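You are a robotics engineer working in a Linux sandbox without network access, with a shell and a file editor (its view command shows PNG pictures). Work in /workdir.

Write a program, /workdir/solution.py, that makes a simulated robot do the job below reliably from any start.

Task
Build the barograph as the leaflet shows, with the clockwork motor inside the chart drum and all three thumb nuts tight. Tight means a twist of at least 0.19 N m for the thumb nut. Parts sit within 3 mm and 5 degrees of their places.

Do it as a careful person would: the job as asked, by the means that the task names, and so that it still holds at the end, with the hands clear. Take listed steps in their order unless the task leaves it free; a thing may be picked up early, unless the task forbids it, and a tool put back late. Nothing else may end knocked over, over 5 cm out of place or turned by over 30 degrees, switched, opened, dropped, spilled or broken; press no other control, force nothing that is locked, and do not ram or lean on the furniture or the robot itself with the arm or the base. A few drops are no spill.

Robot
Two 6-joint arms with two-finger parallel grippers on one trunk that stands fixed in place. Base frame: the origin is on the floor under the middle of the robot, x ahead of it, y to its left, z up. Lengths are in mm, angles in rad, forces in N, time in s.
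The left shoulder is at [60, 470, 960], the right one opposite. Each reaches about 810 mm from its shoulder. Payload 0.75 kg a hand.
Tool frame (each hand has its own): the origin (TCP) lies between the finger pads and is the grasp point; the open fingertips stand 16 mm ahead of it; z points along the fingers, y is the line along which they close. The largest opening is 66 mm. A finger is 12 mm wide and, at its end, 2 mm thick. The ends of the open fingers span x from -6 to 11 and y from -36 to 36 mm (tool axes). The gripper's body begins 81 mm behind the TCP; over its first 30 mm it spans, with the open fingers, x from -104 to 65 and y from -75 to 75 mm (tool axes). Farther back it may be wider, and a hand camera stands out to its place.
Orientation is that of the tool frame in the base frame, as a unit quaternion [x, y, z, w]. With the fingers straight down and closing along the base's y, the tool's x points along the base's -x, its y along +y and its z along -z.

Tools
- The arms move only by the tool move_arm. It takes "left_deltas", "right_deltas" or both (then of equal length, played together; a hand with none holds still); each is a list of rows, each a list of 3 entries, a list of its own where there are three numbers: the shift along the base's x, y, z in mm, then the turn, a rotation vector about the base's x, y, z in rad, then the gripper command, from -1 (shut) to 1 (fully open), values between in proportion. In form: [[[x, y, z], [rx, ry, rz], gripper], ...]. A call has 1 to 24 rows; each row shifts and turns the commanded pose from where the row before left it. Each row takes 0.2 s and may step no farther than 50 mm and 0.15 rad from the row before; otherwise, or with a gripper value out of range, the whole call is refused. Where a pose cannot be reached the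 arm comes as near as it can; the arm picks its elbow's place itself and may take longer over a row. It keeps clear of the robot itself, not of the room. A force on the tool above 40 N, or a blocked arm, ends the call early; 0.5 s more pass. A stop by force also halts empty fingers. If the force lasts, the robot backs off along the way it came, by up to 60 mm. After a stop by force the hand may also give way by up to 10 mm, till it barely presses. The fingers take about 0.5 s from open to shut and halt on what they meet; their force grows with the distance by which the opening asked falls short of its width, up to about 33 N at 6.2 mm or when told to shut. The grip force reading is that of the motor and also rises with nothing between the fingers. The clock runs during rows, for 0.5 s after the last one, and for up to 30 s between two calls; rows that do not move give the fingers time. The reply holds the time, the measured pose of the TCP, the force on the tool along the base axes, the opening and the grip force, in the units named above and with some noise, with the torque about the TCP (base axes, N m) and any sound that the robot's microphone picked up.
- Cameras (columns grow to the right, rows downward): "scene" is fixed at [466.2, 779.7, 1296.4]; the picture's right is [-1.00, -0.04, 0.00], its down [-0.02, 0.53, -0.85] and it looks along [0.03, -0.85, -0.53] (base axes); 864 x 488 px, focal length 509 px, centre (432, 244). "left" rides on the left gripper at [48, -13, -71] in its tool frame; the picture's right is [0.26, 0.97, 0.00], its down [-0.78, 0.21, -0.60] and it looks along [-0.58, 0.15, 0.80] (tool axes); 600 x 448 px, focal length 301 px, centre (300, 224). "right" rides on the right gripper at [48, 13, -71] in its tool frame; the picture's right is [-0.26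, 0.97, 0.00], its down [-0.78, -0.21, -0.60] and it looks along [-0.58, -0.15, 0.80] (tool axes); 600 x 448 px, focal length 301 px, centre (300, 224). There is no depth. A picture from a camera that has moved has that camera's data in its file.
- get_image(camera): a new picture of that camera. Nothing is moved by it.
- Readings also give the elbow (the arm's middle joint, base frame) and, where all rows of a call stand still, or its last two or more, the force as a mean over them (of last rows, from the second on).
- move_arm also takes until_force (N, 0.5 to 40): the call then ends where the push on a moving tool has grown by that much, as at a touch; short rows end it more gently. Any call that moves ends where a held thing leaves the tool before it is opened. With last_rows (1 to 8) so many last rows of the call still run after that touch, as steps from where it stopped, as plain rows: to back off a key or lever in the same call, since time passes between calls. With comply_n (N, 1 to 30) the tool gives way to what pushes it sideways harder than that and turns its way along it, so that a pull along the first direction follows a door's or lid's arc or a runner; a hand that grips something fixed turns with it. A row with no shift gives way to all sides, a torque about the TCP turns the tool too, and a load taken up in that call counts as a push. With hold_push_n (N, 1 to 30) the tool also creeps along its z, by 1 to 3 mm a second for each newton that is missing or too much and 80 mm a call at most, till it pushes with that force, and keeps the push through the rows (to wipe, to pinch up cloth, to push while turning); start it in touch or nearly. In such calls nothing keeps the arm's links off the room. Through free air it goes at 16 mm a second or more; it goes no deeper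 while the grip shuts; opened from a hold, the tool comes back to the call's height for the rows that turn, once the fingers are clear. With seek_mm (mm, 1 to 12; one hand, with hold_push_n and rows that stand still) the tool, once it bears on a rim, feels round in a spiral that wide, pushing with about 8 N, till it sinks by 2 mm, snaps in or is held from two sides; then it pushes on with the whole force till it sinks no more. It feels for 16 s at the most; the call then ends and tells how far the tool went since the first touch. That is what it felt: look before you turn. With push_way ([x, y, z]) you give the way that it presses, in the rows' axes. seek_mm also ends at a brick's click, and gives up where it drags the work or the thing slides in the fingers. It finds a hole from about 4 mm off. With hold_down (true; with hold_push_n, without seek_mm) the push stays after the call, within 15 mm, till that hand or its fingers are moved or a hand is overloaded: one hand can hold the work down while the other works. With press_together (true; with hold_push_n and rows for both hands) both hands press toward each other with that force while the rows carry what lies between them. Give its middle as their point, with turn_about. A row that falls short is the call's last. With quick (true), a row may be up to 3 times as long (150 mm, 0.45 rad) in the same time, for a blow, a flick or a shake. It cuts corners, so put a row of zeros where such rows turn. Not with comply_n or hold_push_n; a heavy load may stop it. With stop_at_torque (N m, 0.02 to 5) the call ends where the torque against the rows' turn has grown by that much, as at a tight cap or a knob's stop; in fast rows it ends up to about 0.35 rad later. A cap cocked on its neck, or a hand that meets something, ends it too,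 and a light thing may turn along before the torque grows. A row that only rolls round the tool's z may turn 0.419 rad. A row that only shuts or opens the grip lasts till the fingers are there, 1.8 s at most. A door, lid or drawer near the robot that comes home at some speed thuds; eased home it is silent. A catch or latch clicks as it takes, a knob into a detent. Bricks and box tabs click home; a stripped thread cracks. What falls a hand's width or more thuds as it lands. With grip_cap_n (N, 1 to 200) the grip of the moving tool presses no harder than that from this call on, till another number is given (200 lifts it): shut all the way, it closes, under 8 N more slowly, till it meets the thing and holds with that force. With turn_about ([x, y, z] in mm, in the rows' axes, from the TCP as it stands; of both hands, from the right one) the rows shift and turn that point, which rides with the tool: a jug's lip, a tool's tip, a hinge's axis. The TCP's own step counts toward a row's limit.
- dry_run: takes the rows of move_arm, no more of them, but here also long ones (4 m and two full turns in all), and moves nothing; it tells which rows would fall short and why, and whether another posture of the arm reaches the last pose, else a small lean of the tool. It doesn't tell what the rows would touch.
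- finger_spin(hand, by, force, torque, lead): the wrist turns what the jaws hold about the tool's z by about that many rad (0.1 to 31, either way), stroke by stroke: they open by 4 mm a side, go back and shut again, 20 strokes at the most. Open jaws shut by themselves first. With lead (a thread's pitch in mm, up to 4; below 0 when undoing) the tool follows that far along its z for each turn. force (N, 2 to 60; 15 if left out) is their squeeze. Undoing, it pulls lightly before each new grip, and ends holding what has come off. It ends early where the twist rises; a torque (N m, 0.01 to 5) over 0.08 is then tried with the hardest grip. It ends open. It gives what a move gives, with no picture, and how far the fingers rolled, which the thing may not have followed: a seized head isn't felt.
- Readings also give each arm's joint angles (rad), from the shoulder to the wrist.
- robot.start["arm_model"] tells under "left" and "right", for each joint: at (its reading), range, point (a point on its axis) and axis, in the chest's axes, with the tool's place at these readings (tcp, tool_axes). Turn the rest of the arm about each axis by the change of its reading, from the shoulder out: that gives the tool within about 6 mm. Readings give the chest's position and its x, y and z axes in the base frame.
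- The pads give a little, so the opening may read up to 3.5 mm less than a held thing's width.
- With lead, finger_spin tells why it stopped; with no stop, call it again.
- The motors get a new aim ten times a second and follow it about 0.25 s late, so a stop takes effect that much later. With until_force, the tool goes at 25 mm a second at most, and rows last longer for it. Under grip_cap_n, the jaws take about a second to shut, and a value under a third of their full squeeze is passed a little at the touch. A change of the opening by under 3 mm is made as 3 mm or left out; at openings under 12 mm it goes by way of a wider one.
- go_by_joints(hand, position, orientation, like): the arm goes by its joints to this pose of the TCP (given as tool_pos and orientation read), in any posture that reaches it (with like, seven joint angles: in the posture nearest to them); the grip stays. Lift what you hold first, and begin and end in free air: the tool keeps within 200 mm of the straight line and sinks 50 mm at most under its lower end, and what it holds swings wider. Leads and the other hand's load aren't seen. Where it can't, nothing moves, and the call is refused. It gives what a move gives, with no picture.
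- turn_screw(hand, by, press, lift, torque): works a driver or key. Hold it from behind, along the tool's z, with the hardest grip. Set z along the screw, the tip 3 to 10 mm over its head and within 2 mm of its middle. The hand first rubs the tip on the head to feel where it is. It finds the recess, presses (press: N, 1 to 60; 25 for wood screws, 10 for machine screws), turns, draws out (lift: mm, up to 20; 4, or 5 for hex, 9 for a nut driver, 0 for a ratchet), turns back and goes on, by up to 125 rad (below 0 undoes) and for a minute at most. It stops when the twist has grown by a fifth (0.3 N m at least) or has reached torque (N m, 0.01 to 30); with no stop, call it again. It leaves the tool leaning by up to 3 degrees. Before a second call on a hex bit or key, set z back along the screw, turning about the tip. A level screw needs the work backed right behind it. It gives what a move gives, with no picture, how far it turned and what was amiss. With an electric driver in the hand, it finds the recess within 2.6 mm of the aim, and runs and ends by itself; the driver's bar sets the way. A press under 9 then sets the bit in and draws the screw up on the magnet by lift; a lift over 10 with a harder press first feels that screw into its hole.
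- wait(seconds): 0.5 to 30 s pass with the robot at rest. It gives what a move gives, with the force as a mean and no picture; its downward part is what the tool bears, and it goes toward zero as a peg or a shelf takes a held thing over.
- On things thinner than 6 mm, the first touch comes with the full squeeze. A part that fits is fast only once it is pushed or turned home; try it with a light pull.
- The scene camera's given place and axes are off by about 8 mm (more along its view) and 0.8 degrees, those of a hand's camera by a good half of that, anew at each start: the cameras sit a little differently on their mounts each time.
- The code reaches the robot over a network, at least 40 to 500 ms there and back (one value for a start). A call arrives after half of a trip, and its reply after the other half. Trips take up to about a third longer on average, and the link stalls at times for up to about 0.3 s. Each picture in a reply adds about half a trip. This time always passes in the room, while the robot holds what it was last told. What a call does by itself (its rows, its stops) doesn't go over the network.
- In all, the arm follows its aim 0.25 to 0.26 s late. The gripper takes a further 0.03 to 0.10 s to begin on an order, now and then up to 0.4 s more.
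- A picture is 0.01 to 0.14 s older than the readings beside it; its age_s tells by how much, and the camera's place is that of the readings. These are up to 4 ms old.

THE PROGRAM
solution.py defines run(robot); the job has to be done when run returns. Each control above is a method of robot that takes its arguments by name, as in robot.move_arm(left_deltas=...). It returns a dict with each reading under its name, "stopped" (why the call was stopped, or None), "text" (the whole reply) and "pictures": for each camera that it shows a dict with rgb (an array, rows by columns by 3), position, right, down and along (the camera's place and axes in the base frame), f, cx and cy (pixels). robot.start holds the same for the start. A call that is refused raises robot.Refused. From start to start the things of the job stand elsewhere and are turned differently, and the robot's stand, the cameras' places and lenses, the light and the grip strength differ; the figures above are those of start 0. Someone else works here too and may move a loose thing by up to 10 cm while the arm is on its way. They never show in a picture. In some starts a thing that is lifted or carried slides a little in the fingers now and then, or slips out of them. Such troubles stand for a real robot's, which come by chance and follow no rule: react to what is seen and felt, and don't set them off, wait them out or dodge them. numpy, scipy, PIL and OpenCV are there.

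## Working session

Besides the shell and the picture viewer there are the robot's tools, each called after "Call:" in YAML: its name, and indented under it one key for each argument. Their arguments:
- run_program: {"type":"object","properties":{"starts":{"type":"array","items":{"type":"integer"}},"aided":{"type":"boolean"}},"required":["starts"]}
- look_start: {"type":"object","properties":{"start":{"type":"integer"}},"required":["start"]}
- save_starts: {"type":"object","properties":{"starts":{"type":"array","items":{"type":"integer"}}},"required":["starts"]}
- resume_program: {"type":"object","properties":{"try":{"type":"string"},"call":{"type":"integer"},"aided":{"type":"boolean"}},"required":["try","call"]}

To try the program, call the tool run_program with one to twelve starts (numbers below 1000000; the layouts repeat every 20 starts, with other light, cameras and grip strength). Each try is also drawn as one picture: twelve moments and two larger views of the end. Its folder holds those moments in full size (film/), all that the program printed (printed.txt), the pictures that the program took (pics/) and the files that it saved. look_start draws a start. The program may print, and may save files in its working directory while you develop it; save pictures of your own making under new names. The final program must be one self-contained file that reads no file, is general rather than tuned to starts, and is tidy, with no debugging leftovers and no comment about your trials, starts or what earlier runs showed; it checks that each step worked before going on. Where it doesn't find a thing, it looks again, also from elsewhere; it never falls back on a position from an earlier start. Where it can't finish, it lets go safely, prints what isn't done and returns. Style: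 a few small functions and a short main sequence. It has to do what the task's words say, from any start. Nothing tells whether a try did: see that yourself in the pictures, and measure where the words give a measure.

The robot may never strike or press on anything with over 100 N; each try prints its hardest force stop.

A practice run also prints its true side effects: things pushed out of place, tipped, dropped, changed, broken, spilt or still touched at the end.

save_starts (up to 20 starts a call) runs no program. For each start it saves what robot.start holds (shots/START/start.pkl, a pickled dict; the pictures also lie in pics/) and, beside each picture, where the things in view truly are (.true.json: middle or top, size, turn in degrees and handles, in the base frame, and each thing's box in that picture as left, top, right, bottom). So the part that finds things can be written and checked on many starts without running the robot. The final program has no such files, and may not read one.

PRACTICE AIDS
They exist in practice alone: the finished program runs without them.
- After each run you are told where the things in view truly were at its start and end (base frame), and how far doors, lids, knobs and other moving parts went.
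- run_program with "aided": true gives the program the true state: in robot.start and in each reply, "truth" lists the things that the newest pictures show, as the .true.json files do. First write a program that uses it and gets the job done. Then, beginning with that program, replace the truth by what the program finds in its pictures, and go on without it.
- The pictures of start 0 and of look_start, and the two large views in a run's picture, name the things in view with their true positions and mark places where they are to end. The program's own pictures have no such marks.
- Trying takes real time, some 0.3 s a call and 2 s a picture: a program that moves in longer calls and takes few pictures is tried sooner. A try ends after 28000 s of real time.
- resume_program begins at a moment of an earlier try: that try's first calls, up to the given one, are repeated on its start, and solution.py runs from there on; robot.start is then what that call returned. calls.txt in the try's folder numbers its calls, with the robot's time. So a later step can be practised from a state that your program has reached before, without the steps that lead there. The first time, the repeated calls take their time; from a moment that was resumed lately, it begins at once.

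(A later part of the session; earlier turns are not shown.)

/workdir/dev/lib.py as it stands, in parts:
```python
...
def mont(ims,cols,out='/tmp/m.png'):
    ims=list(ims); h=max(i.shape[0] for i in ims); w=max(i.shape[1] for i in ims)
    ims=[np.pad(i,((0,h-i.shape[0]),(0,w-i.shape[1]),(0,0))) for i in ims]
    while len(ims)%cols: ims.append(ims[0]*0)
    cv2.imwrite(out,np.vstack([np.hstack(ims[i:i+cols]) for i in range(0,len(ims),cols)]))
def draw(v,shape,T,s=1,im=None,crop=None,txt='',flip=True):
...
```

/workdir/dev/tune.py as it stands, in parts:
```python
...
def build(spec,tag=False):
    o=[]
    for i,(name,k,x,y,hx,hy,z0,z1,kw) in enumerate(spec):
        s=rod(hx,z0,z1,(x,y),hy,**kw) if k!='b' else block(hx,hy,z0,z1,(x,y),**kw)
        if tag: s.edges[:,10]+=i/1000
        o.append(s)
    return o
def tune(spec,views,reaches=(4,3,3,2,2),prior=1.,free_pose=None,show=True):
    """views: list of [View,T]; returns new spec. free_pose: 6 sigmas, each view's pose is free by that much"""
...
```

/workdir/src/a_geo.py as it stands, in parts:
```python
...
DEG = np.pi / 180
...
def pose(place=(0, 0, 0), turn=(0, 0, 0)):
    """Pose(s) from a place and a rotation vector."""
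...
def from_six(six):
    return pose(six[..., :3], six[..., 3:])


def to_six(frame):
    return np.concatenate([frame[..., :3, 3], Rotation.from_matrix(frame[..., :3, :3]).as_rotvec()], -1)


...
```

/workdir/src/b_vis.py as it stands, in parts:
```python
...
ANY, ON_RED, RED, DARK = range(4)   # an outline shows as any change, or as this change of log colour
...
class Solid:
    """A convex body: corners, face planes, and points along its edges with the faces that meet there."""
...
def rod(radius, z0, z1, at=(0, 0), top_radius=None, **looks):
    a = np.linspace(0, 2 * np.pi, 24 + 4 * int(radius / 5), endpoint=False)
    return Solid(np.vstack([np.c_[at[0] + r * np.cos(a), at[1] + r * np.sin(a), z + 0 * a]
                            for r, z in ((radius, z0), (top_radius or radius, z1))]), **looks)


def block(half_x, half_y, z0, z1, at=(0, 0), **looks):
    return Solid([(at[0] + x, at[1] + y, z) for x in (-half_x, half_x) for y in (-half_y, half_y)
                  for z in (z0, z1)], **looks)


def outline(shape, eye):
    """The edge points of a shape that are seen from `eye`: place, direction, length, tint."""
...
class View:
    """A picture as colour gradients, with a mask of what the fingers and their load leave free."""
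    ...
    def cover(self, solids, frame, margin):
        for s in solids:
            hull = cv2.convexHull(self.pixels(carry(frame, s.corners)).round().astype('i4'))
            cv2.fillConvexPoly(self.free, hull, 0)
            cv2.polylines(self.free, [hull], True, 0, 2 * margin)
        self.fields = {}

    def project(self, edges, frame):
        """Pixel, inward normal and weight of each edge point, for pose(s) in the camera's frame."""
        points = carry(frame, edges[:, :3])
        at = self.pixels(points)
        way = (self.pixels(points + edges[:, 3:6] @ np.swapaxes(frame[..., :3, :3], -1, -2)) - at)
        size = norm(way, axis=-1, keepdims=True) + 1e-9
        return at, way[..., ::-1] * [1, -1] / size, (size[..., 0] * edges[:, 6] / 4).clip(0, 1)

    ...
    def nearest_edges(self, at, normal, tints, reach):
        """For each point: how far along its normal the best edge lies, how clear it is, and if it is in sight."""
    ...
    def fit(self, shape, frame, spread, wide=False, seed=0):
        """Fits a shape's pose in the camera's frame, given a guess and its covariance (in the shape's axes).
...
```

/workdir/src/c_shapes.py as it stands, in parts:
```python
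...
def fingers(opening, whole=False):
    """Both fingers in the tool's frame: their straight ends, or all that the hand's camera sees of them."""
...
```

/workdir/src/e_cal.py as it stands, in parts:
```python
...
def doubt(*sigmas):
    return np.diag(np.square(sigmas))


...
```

```bash
cd /workdir; cat >> dev/lib.py <<'E'
def views(run):
    o=[]
    for e in pickle.load(open('/workdir/runs/'+run+'/log.pkl','rb')):
        if e['kind']!='pic': continue
        o.append(e)
    return o
def view(e,hide=True):
    v=View(dict(rgb=cv2.imdecode(e['png'],1),f=301.,cx=300.,cy=224.)); v.__dict__.update({k:e[k] for k in('camera','tool','read')})
    if hide: v.cover(fingers(e['width'],True),inv(e['mount']),3)
    return v
E
cat > dev/t6.py <<'E'
from tune import *
SPEC=dict(
capsule=[['disc','r',0,0,26,26,1,10,{}],['bore','r',0,0,3.6,3.6,12,12.05,dict(show='top',tint=DARK)]],
nut=[['wheel','r',0,0,12.7,12.7,0,14,{}],['bore','r',0,0,3.2,3.2,14,14.05,dict(show='top')]],
bottle=[['body','r',0,0,12,12,0,28,dict(show='side top')],['neck','c',0,0,12,7.5,28,34,dict(show='side')],['cap','r',0,0,7.5,7.5,35,46,{}]],
pillar=[['tube','r',0,0,9,9,0,92,{}],['bore','r',0,0,3.8,3.8,92,92.05,dict(show='top',tint=DARK)]],
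beam=[['bar','b',0,0,11,72,0,8,dict(tint=DARK)],['h1','r',0,58,4,4,8,8.05,dict(show='top')],['h2','r',0,-58,4,4,8,8.05,dict(show='top')]],
motor=[['case','r',0,0,29,29,0,30,{}],['gear','r',0,0,21,21,30,32,{}],['hub','r',0,0,10,10,32,48,{}],['bore','r',0,0,4,4,48,48.05,dict(show='top',tint=DARK)]],
drum=[['can','r',0,0,33,33,0,80,{}],['knob','r',0,0,10.5,10.5,80,97,{}]],
pen=[['hub','b',0,0,9,9,0,26,{}],['blade','b',0,105,1,96,17,22,{}],['weight','b',0,-39,8,10,11,27,{}]])
E=views('008_start0')[14:]; V=[view(e) for e in E]
I=dict(capsule=[(478,215),(477,285),(553,216),(552,286),(552,356)],nut=[(468,-310),(464,-370),(477,358)],bottle=[(460,-445)],pillar=[(672,-322),(669,-382)],beam=[(529,-379)],motor=[(658,217)],drum=[(657,327)],pen=[(590,-476)])
if __name__=='__main__':
  ims=[]
  for k in SPEC:
    S=build(SPEC[k]); c=[]
    for p in I[k]:
        for v,e in zip(V,E):
            if (e['side']=='left')!=(p[1]>0): continue
            W=pose((p[0]+1,p[1]-2,756 if k in('beam','pen') else 748),-3*DEG*Z); T=inv(v.camera)@W; ed=outline(S,inv(T)[:3,3]); at,n,w=v.project(ed,T); fr=v.nearest_edges(at,n,ed[:,7],2)[2]
            if fr.mean()>(.9 if k!='pen' else .5): c.append((norm(T[:3,3]),v,T))
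    c.sort(key=lambda x:x[0])
    for d,v,T in c[:4]:
        T,C,q=v.fit(S,T,doubt(3,3,.3,.001,.001,.02),True); ed=outline(S,inv(T)[:3,3]); at=v.project(ed,T)[0]; s=min(5,260/np.ptp(at,axis=0).max())
        ims.append(draw(v,S,T,s=s,crop=150,txt='%s %.2f'%(k,q)))
    while len(ims)%4: ims.append(ims[0]*0)
  mont([ims[i] for r in range(4) for i in list(range(8*r,8*r+3))+list(range(8*r+4,8*r+7))],6)
E
python3 dev/t6.py
```

```text
Traceback (most recent call last):
  File "/workdir/dev/t6.py", line 25, in <module>
    ims.append(draw(v,S,T,s=s,crop=150,txt='%s %.2f'%(k,q)))
               ~~~~^^^^^^^^^^^^^^^^^^^^^^^^^^^^^^^^^^^^^^^^
  File "/workdir/dev/lib.py", line 20, in draw
    c=((at.min(0)+at.max(0))/2*s).astype(int).clip(0,[600*s,448*s]); im=np.pad(im,((crop,crop),(crop,crop),(0,0)))[c[1]:c[1]+2*crop,c[0]:c[0]+2*crop]
                                                                        ~~~~~~~~~~~~~~~~~~~~~~~~~~~~~~~~~~~~~~~~~~^^^^^^^^^^^^^^^^^^^^^^^^^^^^^^^^^^^
TypeError: slice indices must be integers or None or have an __index__ method
```

View /tmp/m.png

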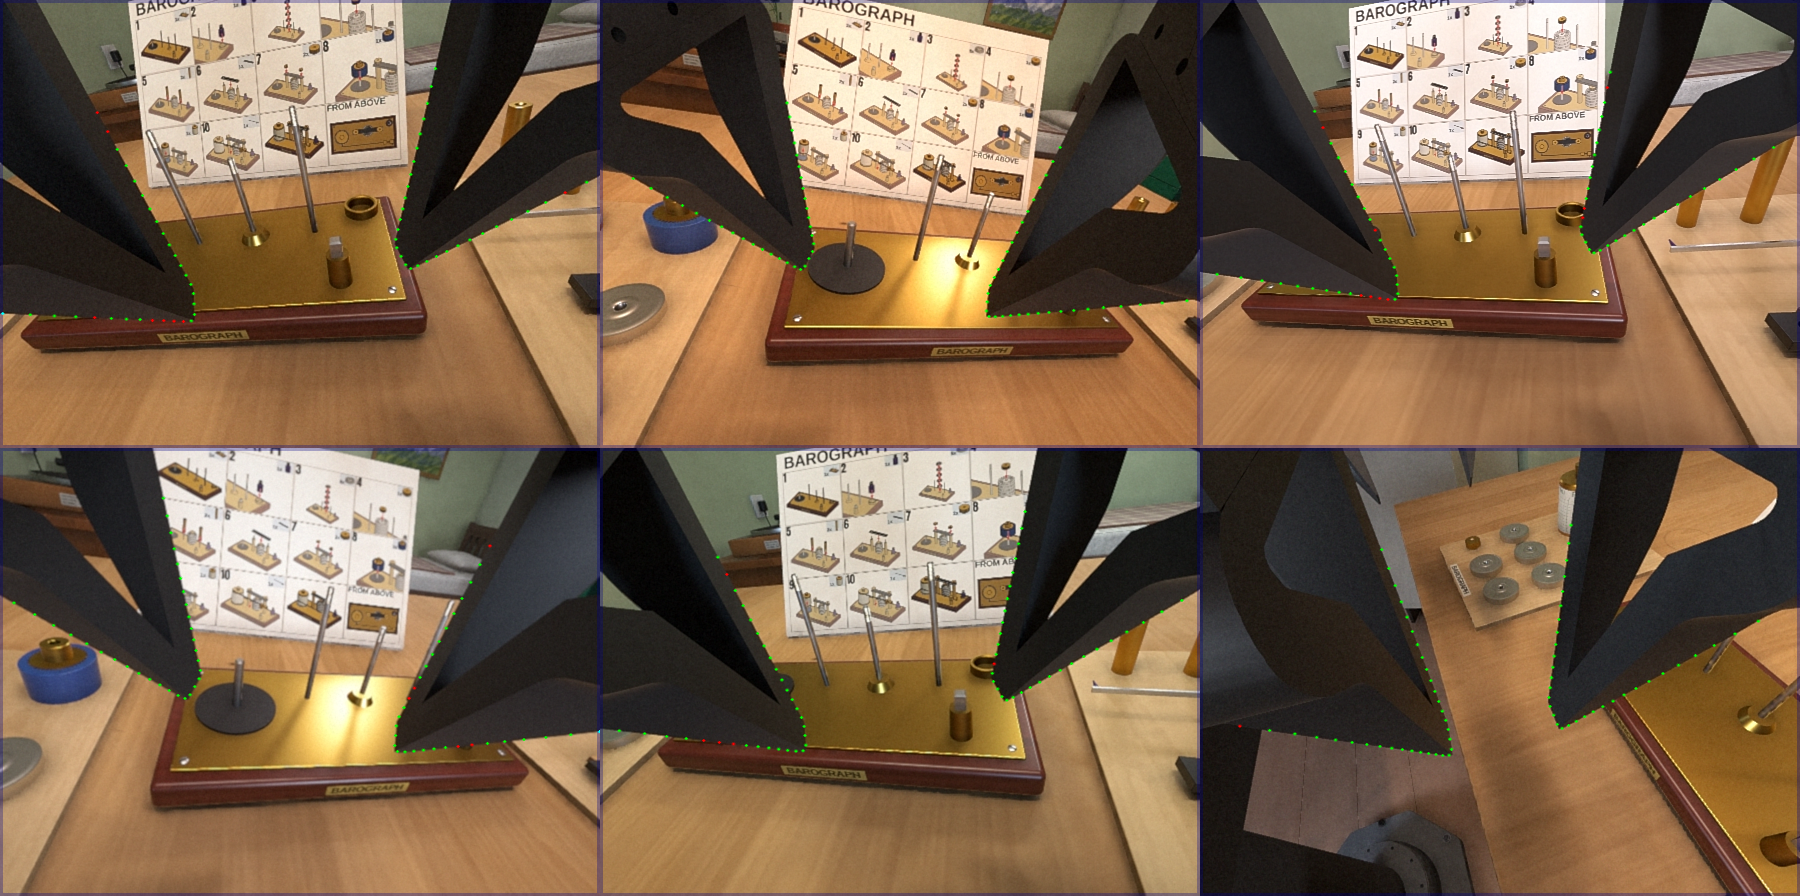

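```bash
cd /workdir; sed -i 's/\.astype(int)\.clip(0,\[600\*s,448\*s\])/.clip(0,[600*s,448*s]).astype(int)/' dev/lib.py; python3 dev/t6.py && echo ok
```

```text
ok
```

View /tmp/m.png

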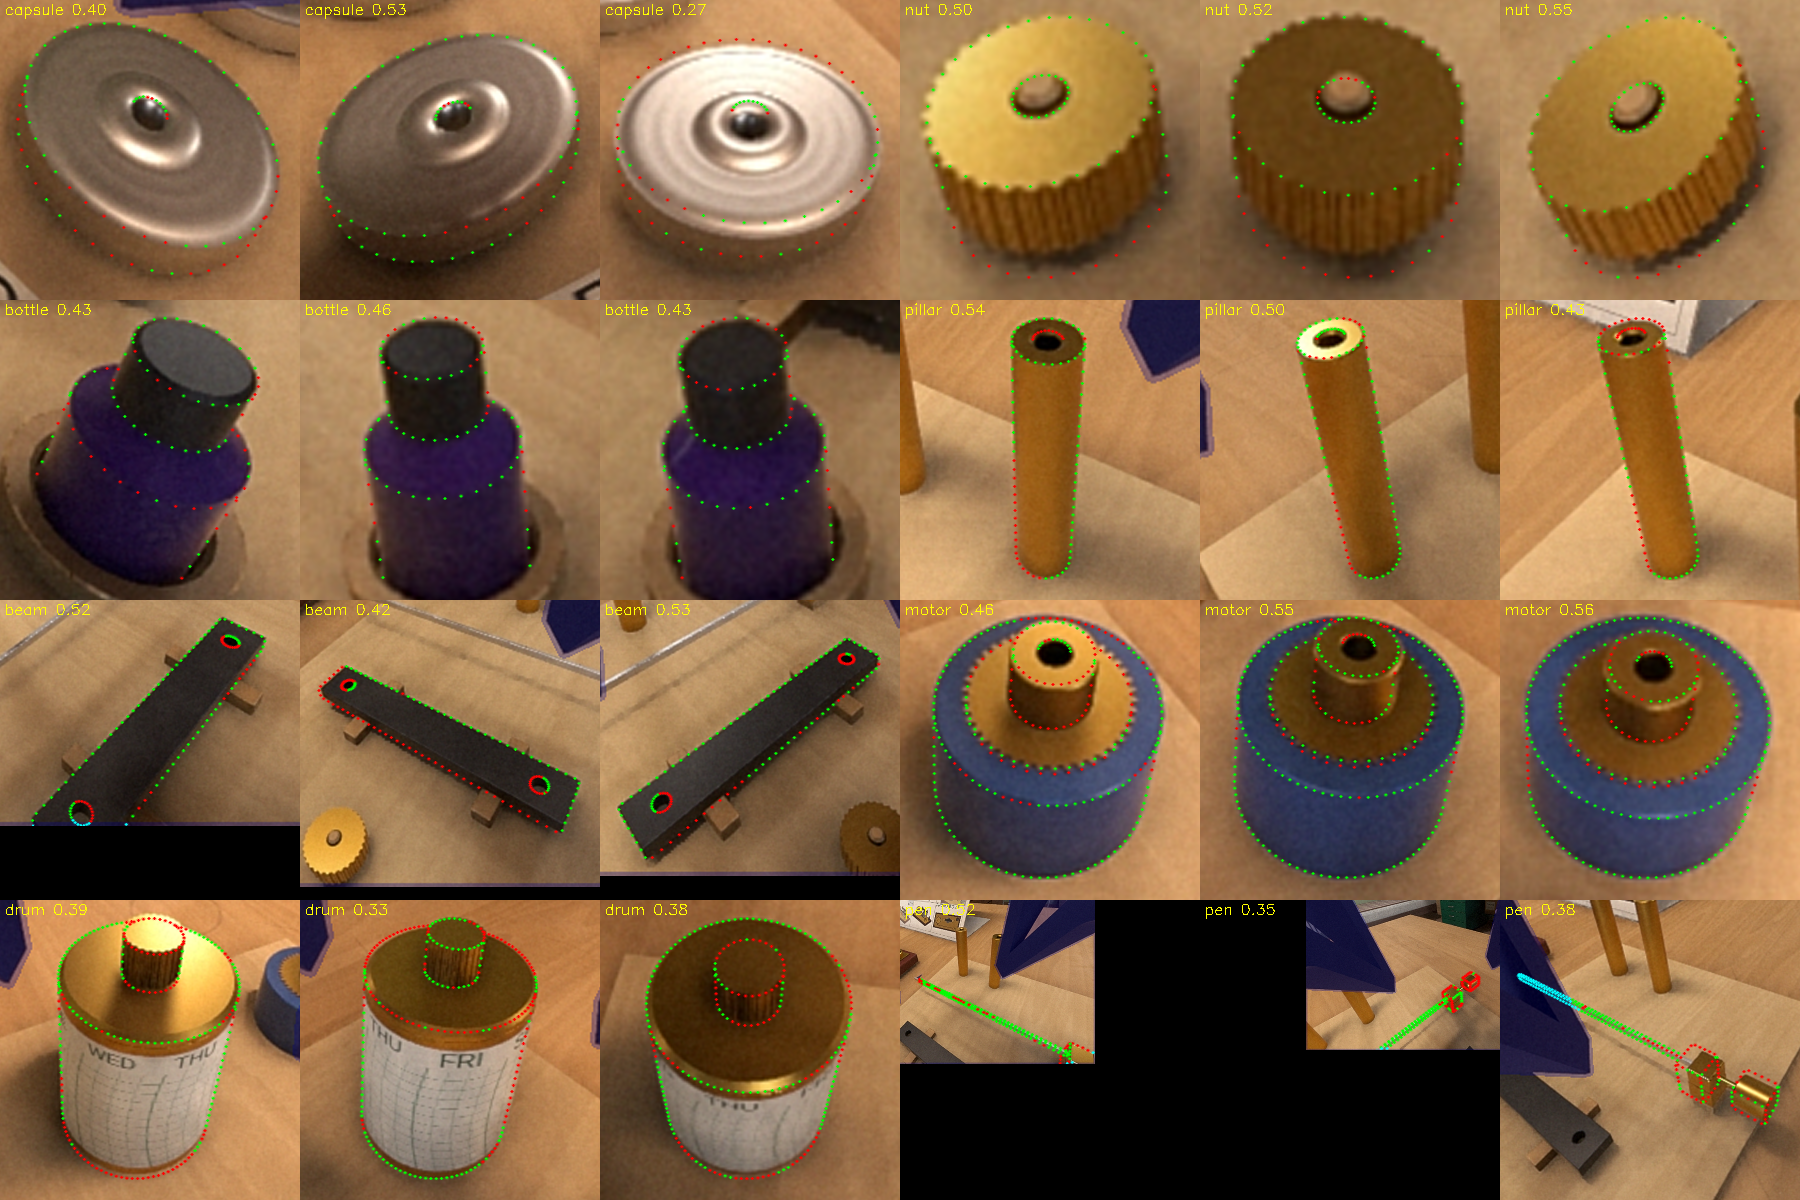

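```bash
cd /workdir; python3 - <<'E'
s=open('dev/tune.py').read()
s=s.replace("""        s=rod(hx,z0,z1,(x,y),hy,**kw) if k!='b' else block(hx,hy,z0,z1,(x,y),**kw)""","""        kw=dict(kw)
        if kw.pop('lying',0): s=Solid([(x+hx*np.cos(a),y+b*hy,(z0+z1)/2+(z1-z0)/2*np.sin(a)) for a in np.arange(24)*np.pi/12 for b in(-1,1)],**kw)
        else: s=rod(hx,z0,z1,(x,y),hy,**kw) if k!='b' else block(hx,hy,z0,z1,(x,y),**kw)""")
open('dev/tune.py','w').write(s)
E
cat > dev/t7.py <<'E'
from t6 import *
SPEC.update(
capsule=[['disc','r',0,0,25.8,25.8,.5,10.5,{}],['bore','r',0,0,3.4,3.4,11,11.05,dict(show='top',tint=DARK)]],
nut=[['wheel','r',0,0,12.7,12.7,3,14,{}],['bore','r',0,0,3.2,3.2,14,14.05,dict(show='top')]],
drum=[['can','r',0,0,32.3,32.3,0,74,dict(show='side foot')],['lid','r',0,0,33,33,74,79,{}],['knob','r',0,0,10,10,80,96,{}]],
pen=[['hub','b',0,0,8,8,0,26,{}],['blade','b',0,109,.8,101,18,24,{}],['weight','b',0,-35,8,9,13,29,dict(lying=1)],['stem','b',0,-17,2,9,19,23,dict(lying=1)]])
I['pen']=[(587.7,-480.7)]
ims=[]
for k in SPEC:
    S=build(SPEC[k]); allv=[]
    for p in I[k]:
        c=[]
        for v,e in zip(V,E):
            if (e['side']=='left')!=(p[1]>0): continue
            W=pose((p[0]+1,p[1]-2,756 if k in('beam','pen') else 748),-3*DEG*Z); T=inv(v.camera)@W; ed=outline(S,inv(T)[:3,3]); at,n,w=v.project(ed,T); fr=v.nearest_edges(at,n,ed[:,7],2)[2]
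            if fr.mean()>(.7 if k!='pen' else .4) and norm(T[:3,3])<330:
                T,C,q=v.fit(S,T,doubt(3,3,.3,.001,.001,.01),False); c.append((v,to_six(v.camera@T)))
        m=np.median([x[1] for x in c],0); print(k,p,m[:3]-[*p,0],m[5]/DEG,np.std([x[1] for x in c],0)[:2],len(c))
        allv+=[[v,inv(v.camera)@from_six(m)] for v,_ in c]
    out=tune(SPEC[k],allv,(5,4,3,2,2),prior=.3,free_pose=[.4,.4,.3,.001,.001,.002]); S=build(out); allv.sort(key=lambda x:norm(x[1][:3,3]))
    for v,T in allv[:3 if k!='pen' else 0]:
        at=v.project(outline(S,inv(T)[:3,3]),T)[0]; ims.append(draw(v,S,T,s=min(5,260/np.ptp(at,axis=0).max()),crop=150,txt=k))
    if k=='pen': ims+=[draw(v,[S[0]]+S[2:],T,s=3,crop=150) for v,T in allv[:3]]
mont(ims,6)
E
python3 dev/t7.py
```

```text
capsule (478, 215) [  0.96  -2.35 748.07] -3.000189430315587 [0.23 0.34] 4
capsule (477, 285) [  1.43  -2.19 748.04] -2.9997805780275106 [0.79 0.68] 5
capsule (553, 216) [  1.13  -2.63 748.06] -3.000739155894995 [0.56 0.53] 8
capsule (552, 286) [  1.7   -2.34 748.06] -2.9999187530265923 [0.4  0.53] 9
capsule (552, 356) [  1.31  -2.1  748.06] -2.9994972586471387 [0.59 0.9 ] 10
disc       -0.24     0.07    25.97    25.97?    0.15    11.00  q 0.59 of 2131
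bore       -0.62    -0.00     3.59     3.59?   10.98?   11.03? q 0.44 of 121
nut (468, -310) [ -2.97  -2.03 747.97] -2.999925121599553 [1.86 0.85] 6
nut (464, -370) [ -2.74  -1.   747.97] -2.9982062250403247 [1.21 0.5 ] 10
nut (477, 358) [  0.6   -2.16 747.99] -3.0031767272335284 [0.42 0.42] 6
wheel      -0.01     0.29    12.75    12.75?    4.34    13.66  q 0.77 of 935
bore       -0.03     0.34     3.36     3.36?   13.93?   13.98  q 0.55 of 175
bottle (460, -445) [  0.03  -1.01 747.99] -2.9984101665602685 [3.02 0.61] 6
body       -3.24     0.12    11.66    11.66?    0.00?   27.40? q 0.58 of 154
neck       -0.98?    0.73?   11.53?    7.10?   27.50?   33.69? q 0.00 of 5
cap        -3.10     0.16     7.26     7.26?   34.05?   44.91? q 0.52 of 201
pillar (672, -322) [ -0.42  -2.11 747.87] -2.9925504539940815 [0.57 0.72] 7
pillar (669, -382) [ -1.26  -2.39 747.91] -2.994336000325881 [1.  1.1] 10
tube       -1.56    -0.29     8.56     8.56?    1.68    92.61  q 0.77 of 1063
bore       -1.50?   -0.24?    3.22?    3.22?   91.63?   91.68? q 0.00 of 0
beam (529, -379) [ -2.77  -1.66 755.88] -3.1409550496440075 [2.25 0.58] 11
bar        -0.18     0.24    10.87    71.87     0.61     7.83  q 0.69 of 849
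h1         -0.16    58.47     3.36     3.36?    7.71?    7.93  q 0.66 of 81
h2         -0.51   -57.71     3.34     3.34?    8.00?    8.23? q 0.68 of 70
motor (658, 217) [  2.29  -2.93 748.05] -2.997764716743826 [0.61 0.72] 5
case       -0.78?    0.14    28.86    28.86?    1.07?   31.60? q 0.70 of 420
gear       -0.96?    0.07    20.93    20.93?   33.40?   33.45? q 0.74 of 223
hub        -1.43?    0.42    10.71    10.71?   33.86?   48.69? q 0.62 of 177
bore       -0.54?   -0.12?    3.84?    3.84?   47.89?   47.94? q 0.00 of 0
drum (657, 327) [  0.89  -2.68 747.97] -3.0097204652220486 [0.26 0.17] 5
can        -0.11?   -0.00    33.37    33.37?    2.20?   74.00? q 0.69 of 286
lid        -0.16?   -0.11    32.97    32.97?   73.27?   79.12  q 0.63 of 295
knob       -0.21?    0.10    10.66    10.66?   80.97?   97.93  q 0.54 of 197
pen (587.7, -480.7) [ -2.49  -2.83 755.96] -3.0999950160158996 [1.51 1.41] 15
hub        -0.94    -0.99     8.02     8.07     2.29    26.41  q 0.59 of 478
blade      -0.15   108.87     0.03   101.79    16.76    23.88  q 0.64 of 1745
weight     -1.18   -33.32     8.64     9.53    12.71?   29.00  q 0.61 of 296
stem       -0.06?  -17.01?    0.81     8.64?   18.98?   22.35? q 0.60 of 53
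```

View /tmp/m.png

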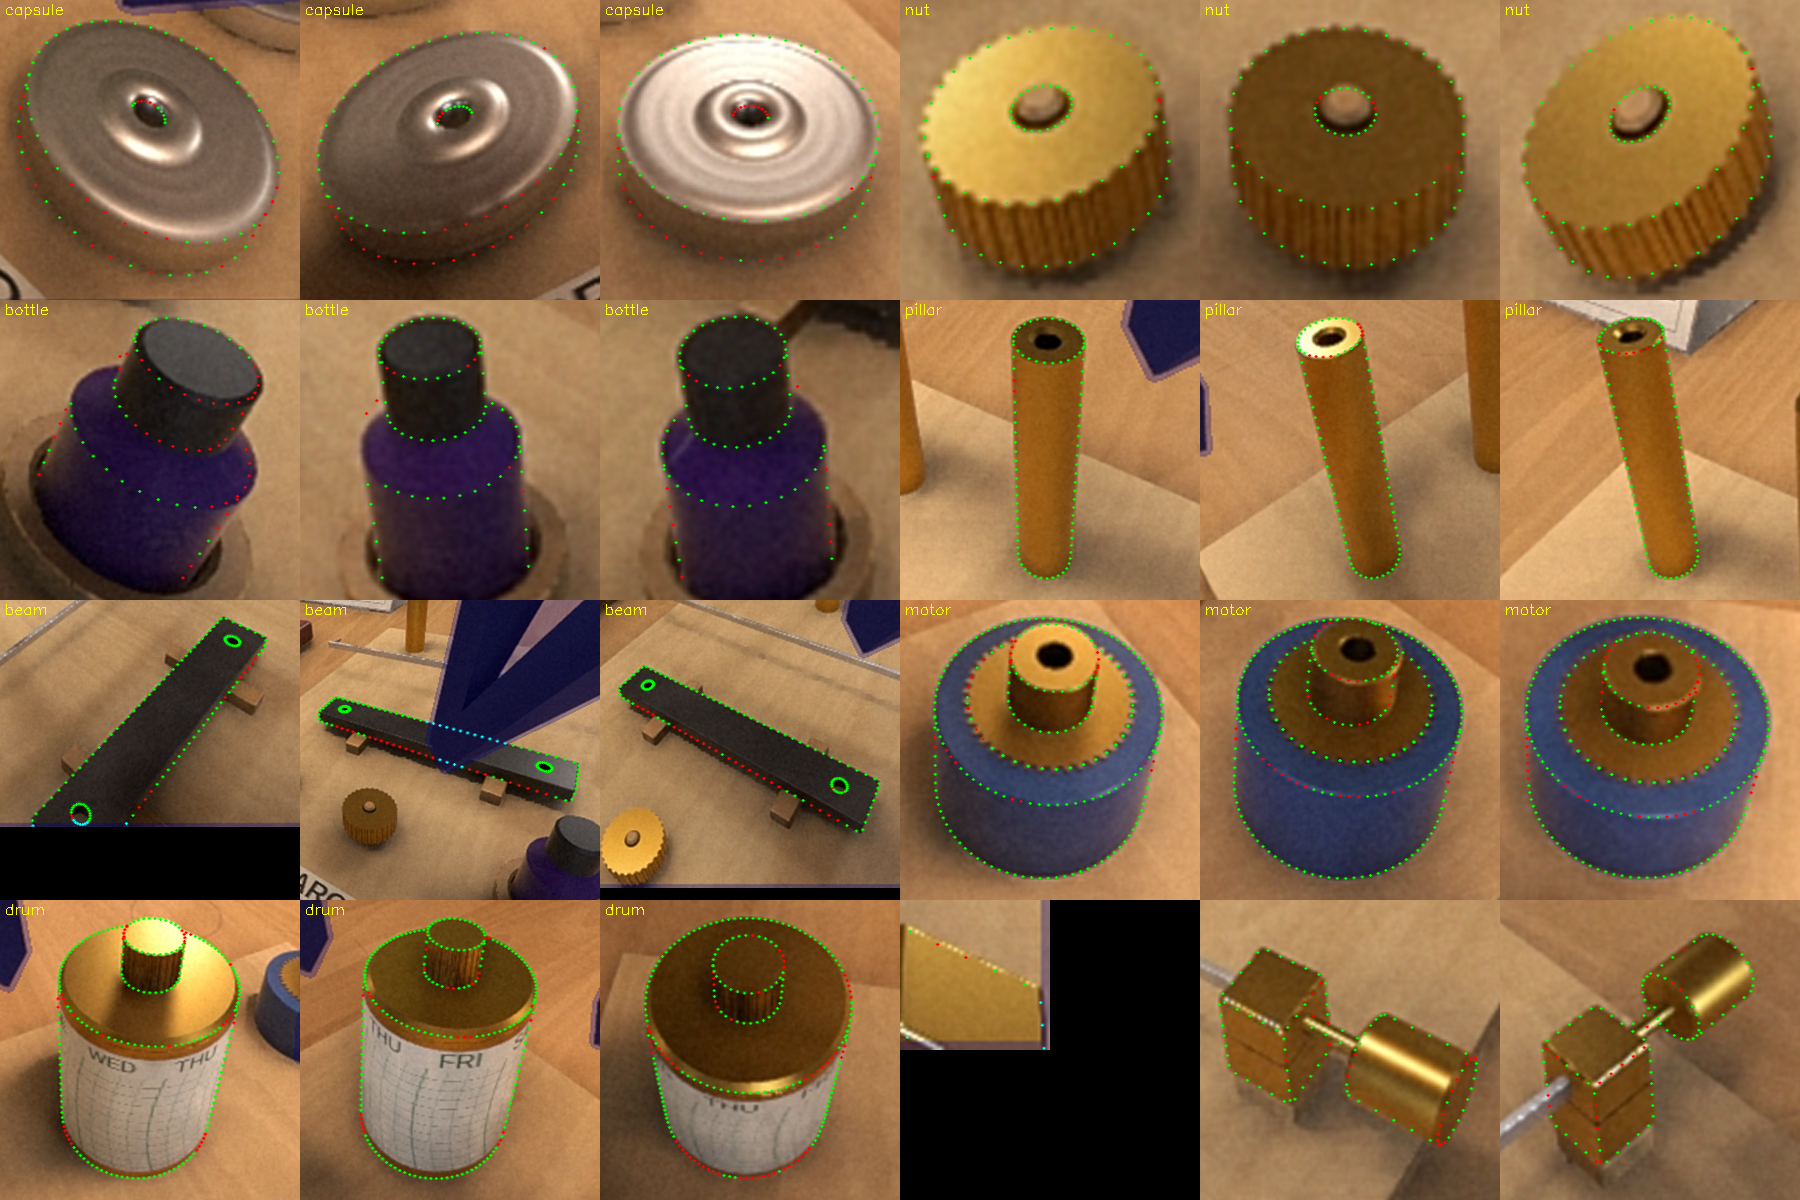

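```bash
cd /workdir; ls; ls src dev runs; cat src/a_geo.py src/b_vis.py
```

```text
__pycache__
dev
pics
runs
shots
solution.py
src
start0
dev:
arm0.py
ba.py
base0.py
eng0.py
fit0.py
geom.py
hook.py
kcal.py
kin.py
lib.py
mk.sh
mont.py
t.py
t2.py
t3.py
t4.py
t5.py
t6.py
t7.py
tracks.py
tune.py
x1.py
zoom.py

runs:
002_start1
003_start0
004_start0
005_start0
005_start12
005_start3
006_start0
007_start2
008_start0

src:
a_geo.py
b_vis.py
c_shapes.py
d_arm.py
e_cal.py
import cv2
import numpy as np
from numpy.linalg import inv, norm
from scipy.optimize import least_squares
from scipy.spatial import ConvexHull
from scipy.spatial.transform import Rotation

X, Y, Z = np.eye(3)
DEG = np.pi / 180


# ---------------------------------------------------------------- poses (4 x 4, mm)

def pose(place=(0, 0, 0), turn=(0, 0, 0)):
    """Pose(s) from a place and a rotation vector."""
    place, turn = np.broadcast_arrays(np.asarray(place, float), np.asarray(turn, float))
    out = np.zeros(place.shape[:-1] + (4, 4))
    out[..., :3, :3] = Rotation.from_rotvec(turn.reshape(-1, 3).copy()).as_matrix().reshape(place.shape + (3,))
    out[..., :3, 3], out[..., 3, 3] = place, 1
    return out


def spin(axis, angle):
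    return pose(turn=np.multiply.outer(angle, axis))


def from_six(six):
    return pose(six[..., :3], six[..., 3:])


def to_six(frame):
    return np.concatenate([frame[..., :3, 3], Rotation.from_matrix(frame[..., :3, :3]).as_rotvec()], -1)


def carry(frame, points):
    return np.asarray(points) @ np.swapaxes(frame[..., :3, :3], -1, -2) + frame[..., None, :3, 3]


def tool_pose(place, heading, lean):
    """Fingers down, then leaning forward by `lean` toward the compass `heading`; they close level."""
    return pose(place, heading * Z) @ spin(Y, np.pi - lean)


# ---------------------------------------------------------------- the arms' geometry

UPPER_ARM, FOREARM, HAND, ELBOW_OFFSET = 305.9, 300.0, 199.7, 0.1974
SHOULDER = {'left': np.array([60, 470, 960.]), 'right': np.array([60, -470, 960.])}
MIRROR = {'left': -1, 'right': 1}


def forward(side, joints):
    """Tool pose(s) at these six joint angles."""
    q, s = np.moveaxis(joints, -1, 0), MIRROR[side]
    return (pose(SHOULDER[side]) @ spin(Z, s * q[0]) @ spin(Y, q[1] + ELBOW_OFFSET) @ pose(UPPER_ARM * Z)
            @ spin(Y, q[2] - ELBOW_OFFSET) @ pose(FOREARM * Z) @ spin(Z, s * q[3]) @ spin(Y, q[4])
            @ spin(Z, s * q[5]) @ pose(HAND * Z))


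def wrist(side, tool):
    return tool[:3, 3] - HAND * tool[:3, 2] - SHOULDER[side]


def backward(side, tool):
    """Joint angles (elbow up) for a tool pose."""
    w, s = wrist(side, tool), MIRROR[side]
    bend = np.arccos(np.clip((w @ w - UPPER_ARM**2 - FOREARM**2) / (2 * UPPER_ARM * FOREARM), -1, 1))
    waist = np.arctan2(w[1], w[0])
    rise = np.arctan2(norm(w[:2]), w[2]) - np.arctan2(FOREARM * np.sin(bend), UPPER_ARM + FOREARM * np.cos(bend))
    m = inv(spin(Z, waist) @ spin(Y, rise + bend)) @ tool
    return np.array([s * waist, rise - ELBOW_OFFSET, bend + ELBOW_OFFSET, s * np.arctan2(m[1, 2], m[0, 2]),
                     np.arccos(m[2, 2]), s * np.arctan2(m[2, 1], -m[2, 0])])


# ---------------------------------------------------------------- shapes made of convex solids

ANY, ON_RED, RED, DARK = range(4)   # an outline shows as any change, or as this change of log colour
TINTS = np.array([[0, 0, 0], [-3, 3, 0], [3, -3, 0], [-.6, -.6, -.6]], 'f4')


class Solid:
    """A convex body: corners, face planes, and points along its edges with the faces that meet there."""

    def __init__(self, corners, tint=ANY, show='all'):
        hull = ConvexHull(corners)
        self.corners, self.planes = hull.points, np.unique(hull.equations.round(4), axis=0)
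        face, corner = np.nonzero(hull.neighbors > np.arange(len(hull.neighbors))[:, None])
        one, two = hull.equations[face, :3], hull.equations[hull.neighbors[face, corner], :3]
        a, b = (hull.points[hull.simplices[face, (corner + k) % 3]] for k in (1, 2))
        kind = np.where(abs(a - b)[:, 2] > 0.01, 'side', np.where(a[:, 2] > hull.points[:, 2].mean(), 'top', 'foot'))
        count = np.ceil(norm(a - b, axis=1) / 4).astype(int)
        count *= ((one * two).sum(1) < 0.9999) & np.array([show == 'all' or k in show for k in kind])
        i = np.repeat(np.arange(len(count)), count)
        along = (np.arange(len(i)) - np.repeat(np.cumsum(count) - count, count) + 0.5) / count[i]
        self.edges = np.c_[a[i] + along[:, None] * (b - a)[i], one[i], two[i],
                           norm(a - b, axis=1)[i] / count[i], np.full(len(i), tint)]


def rod(radius, z0, z1, at=(0, 0), top_radius=None, **looks):
    a = np.linspace(0, 2 * np.pi, 24 + 4 * int(radius / 5), endpoint=False)
    return Solid(np.vstack([np.c_[at[0] + r * np.cos(a), at[1] + r * np.sin(a), z + 0 * a]
                            for r, z in ((radius, z0), (top_radius or radius, z1))]), **looks)


def block(half_x, half_y, z0, z1, at=(0, 0), **looks):
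    return Solid([(at[0] + x, at[1] + y, z) for x in (-half_x, half_x) for y in (-half_y, half_y)
                  for z in (z0, z1)], **looks)


def outline(shape, eye):
    """The edge points of a shape that are seen from `eye`: place, direction, length, tint."""
    e = np.vstack([s.edges for s in shape])
    one, two = (((eye - e[:, :3]) * e[:, k:k + 3]).sum(1) > 0 for k in (3, 6))
    crease = ((e[:, 3:6] * e[:, 6:9]).sum(1) < 0.8) & (e[:, 10] < ON_RED)
    way = np.cross(e[:, 3:6], e[:, 6:9]) * np.where(one, 1, -1)[:, None]
    e = np.c_[e[:, :3], way / norm(way, axis=1, keepdims=True), e[:, 9:]][(one != two) | (one & crease)]
    for s in shape:
        at_point = e[:, :3] @ s.planes[:, :3].T + s.planes[:, 3] + 0.1
        slope = s.planes[:, :3] @ eye + s.planes[:, 3] + 0.1 - at_point
        crossing = -at_point / np.where(abs(slope) < 1e-9, 1e-9, slope)
        e = e[np.where(slope < 0, crossing, 0).max(1).clip(0) >= np.where(slope >= 0, crossing, 1).min(1)]
    return e


# ---------------------------------------------------------------- fitting a shape to a picture

def contrast(change, tint):
    grey = change.mean(-1, keepdims=True)
    return np.where(tint.any(-1), (change * tint).sum(-1).clip(0), norm(2 * change - grey, axis=-1))


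class View:
    """A picture as colour gradients, with a mask of what the fingers and their load leave free."""

    def __init__(self, picture):
        self.rgb, self.focal = picture['rgb'], picture['f']
        self.centre = np.array([picture['cx'], picture['cy']]) - 0.5
        smooth = cv2.GaussianBlur(np.log(self.rgb.astype('f4') + 20), (0, 0), 0.9)
        self.slopes = [cv2.Sobel(smooth, -1, dx, 1 - dx, scale=1 / 8) for dx in (1, 0)]
        self.free = np.pad(np.ones(np.array(self.rgb.shape[:2]) - 6, 'f4'), 3)
        self.fields = {}

    def pixels(self, points):
        return points[..., :2] / points[..., 2:].clip(3) * self.focal + self.centre

    def cover(self, solids, frame, margin):
        for s in solids:
            hull = cv2.convexHull(self.pixels(carry(frame, s.corners)).round().astype('i4'))
            cv2.fillConvexPoly(self.free, hull, 0)
            cv2.polylines(self.free, [hull], True, 0, 2 * margin)
        self.fields = {}

    def project(self, edges, frame):
        """Pixel, inward normal and weight of each edge point, for pose(s) in the camera's frame."""
        points = carry(frame, edges[:, :3])
        at = self.pixels(points)
        way = (self.pixels(points + edges[:, 3:6] @ np.swapaxes(frame[..., :3, :3], -1, -2)) - at)
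        size = norm(way, axis=-1, keepdims=True) + 1e-9
        return at, way[..., ::-1] * [1, -1] / size, (size[..., 0] * edges[:, 6] / 4).clip(0, 1)

    def field(self, tint, blur):
        """How much more edge than usual lies near each pixel, for 16 directions."""
        if (tint, 0) not in self.fields:
            e = np.array([contrast(self.slopes[0] * float(np.cos(a)) + self.slopes[1] * float(np.sin(a)), TINTS[tint])
                          for a in np.arange(16) * np.pi / 8])
            e = (e - 1.5 * np.maximum(np.roll(e, 4, 0), np.roll(e, -4, 0))).clip(0)
            self.fields[tint, 0] = np.moveaxis(e**2 / (e**2 + 0.06**2) * self.free, 0, 2).astype('f4', order='C')
        if (tint, blur) not in self.fields:
            near = cv2.GaussianBlur(self.fields[tint, 0], (0, 0), blur) * blur**0.5
            self.fields[tint, blur] = (near - cv2.blur(near, (8 * blur + 1,) * 2)) * self.free[..., None]
        return self.fields[tint, blur]

    def score(self, edges, frames, blur):
        at, normal, weight = self.project(edges, frames)
        col, row = (at[..., k].round().astype(int).clip(0, self.free.shape[1 - k] - 1) for k in (0, 1))
        way = (np.arctan2(normal[..., 1], normal[..., 0]) * 8 / np.pi).round().astype(int) % 16
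        return sum((self.field(int(t), blur)[row, col, way] * weight)[:, edges[:, 7] == t].sum(1)
                   for t in np.unique(edges[:, 7]))

    def search(self, shape, frame, basis, seed=0):
        """The likeliest offset, in units of `basis`, found by sampling ever closer round the best guesses."""
        rng, edges = np.random.default_rng(seed), outline(shape, inv(frame)[:3, 3])
        share = min(1, 200 / len(edges))
        edges = edges[rng.random(len(edges)) < share]
        guesses = rng.normal(size=(4000, len(basis)))
        for blur in (8, 8, 4, 4, 2, 2, 1):
            merit = self.score(edges, frame @ from_six(guesses @ basis), blur) - 0.2 * share * (guesses**2).sum(1)
            best = guesses[np.argsort(-merit)[:40]]
            steps = rng.multivariate_normal(0 * best[0], 0.4 * np.cov(best.T) + 1e-5 * np.eye(len(basis)), 1200)
            guesses = np.vstack([best, best[rng.integers(40, size=1200)] + steps * rng.uniform(.2, 1, (1200, 1))])
        return best[0]

    def nearest_edges(self, at, normal, tints, reach):
        """For each point: how far along its normal the best edge lies, how clear it is, and if it is in sight."""
        steps = np.arange(-reach, reach + 0.1, 0.5)
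        change = 0
        for side in (-1.5, 0, 1.5):
            p = (at[:, None] + steps[:, None] * normal[:, None] + side * normal[:, None, ::-1] * [1, -1]).astype('f4')
            change += sum(cv2.remap(self.slopes[k], p, None, cv2.INTER_LINEAR) * normal[:, None, k:k + 1] for k in (0, 1))
        free = cv2.remap(self.free, p, None, cv2.INTER_NEAREST).min(1)
        g = contrast(change / 3, TINTS[tints.astype(int), None])
        a, b, c = g[:, :-2], g[:, 1:-1], g[:, 2:]
        clear = b**2 / (b**2 + 0.04**2) * ((b > a) & (b >= c))
        offset = steps[1:-1] + (0.25 * (a - c) / np.minimum(a - 2 * b + c, -1e-6)).clip(-1, 1)
        pick = np.arange(len(at)), np.argmax(clear * np.exp(-(steps[1:-1] / reach)**2), 1)
        return offset[pick], clear[pick], free

    def fit(self, shape, frame, spread, wide=False, seed=0):
        """Fits a shape's pose in the camera's frame, given a guess and its covariance (in the shape's axes).
        Returns the pose, its covariance and the share of the visible outline that lies on edges."""
        basis = np.linalg.cholesky(spread + 1e-12 * np.eye(6)).T
        x = self.search(shape, frame, basis, seed) if wide else np.zeros(6)
        for reach in (3, 3, 2, 2, 2) if wide else (6, 5, 4, 3, 3, 2, 2):
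            now = frame @ from_six(x @ basis)
            edges = outline(shape, inv(now)[:3, 3])
            at, normal, weight = self.project(edges, now)
            offset, clear, free = self.nearest_edges(at, normal, edges[:, 7], reach)
            nudged = self.project(edges, frame @ from_six((x + 1e-3 * np.eye(6)) @ basis))[0]
            slope, step = ((nudged - at) * normal).sum(-1).T / 1e-3, np.zeros(6)
            for _ in range(6):
                trust = weight * free * clear / (1 + ((offset - slope @ step) / (0.4 * reach))**2)**2
                firmness = slope.T @ (slope * trust[:, None]) + np.eye(6)
                step = np.linalg.solve(firmness, slope.T @ (trust * offset) - x)
            x = x + step
        self.last = edges, at + offset[:, None] * normal, normal, trust, weight * free
        return frame @ from_six(x @ basis), basis.T @ inv(firmness) @ basis, trust.sum() / ((weight * free).sum() + 8)
```

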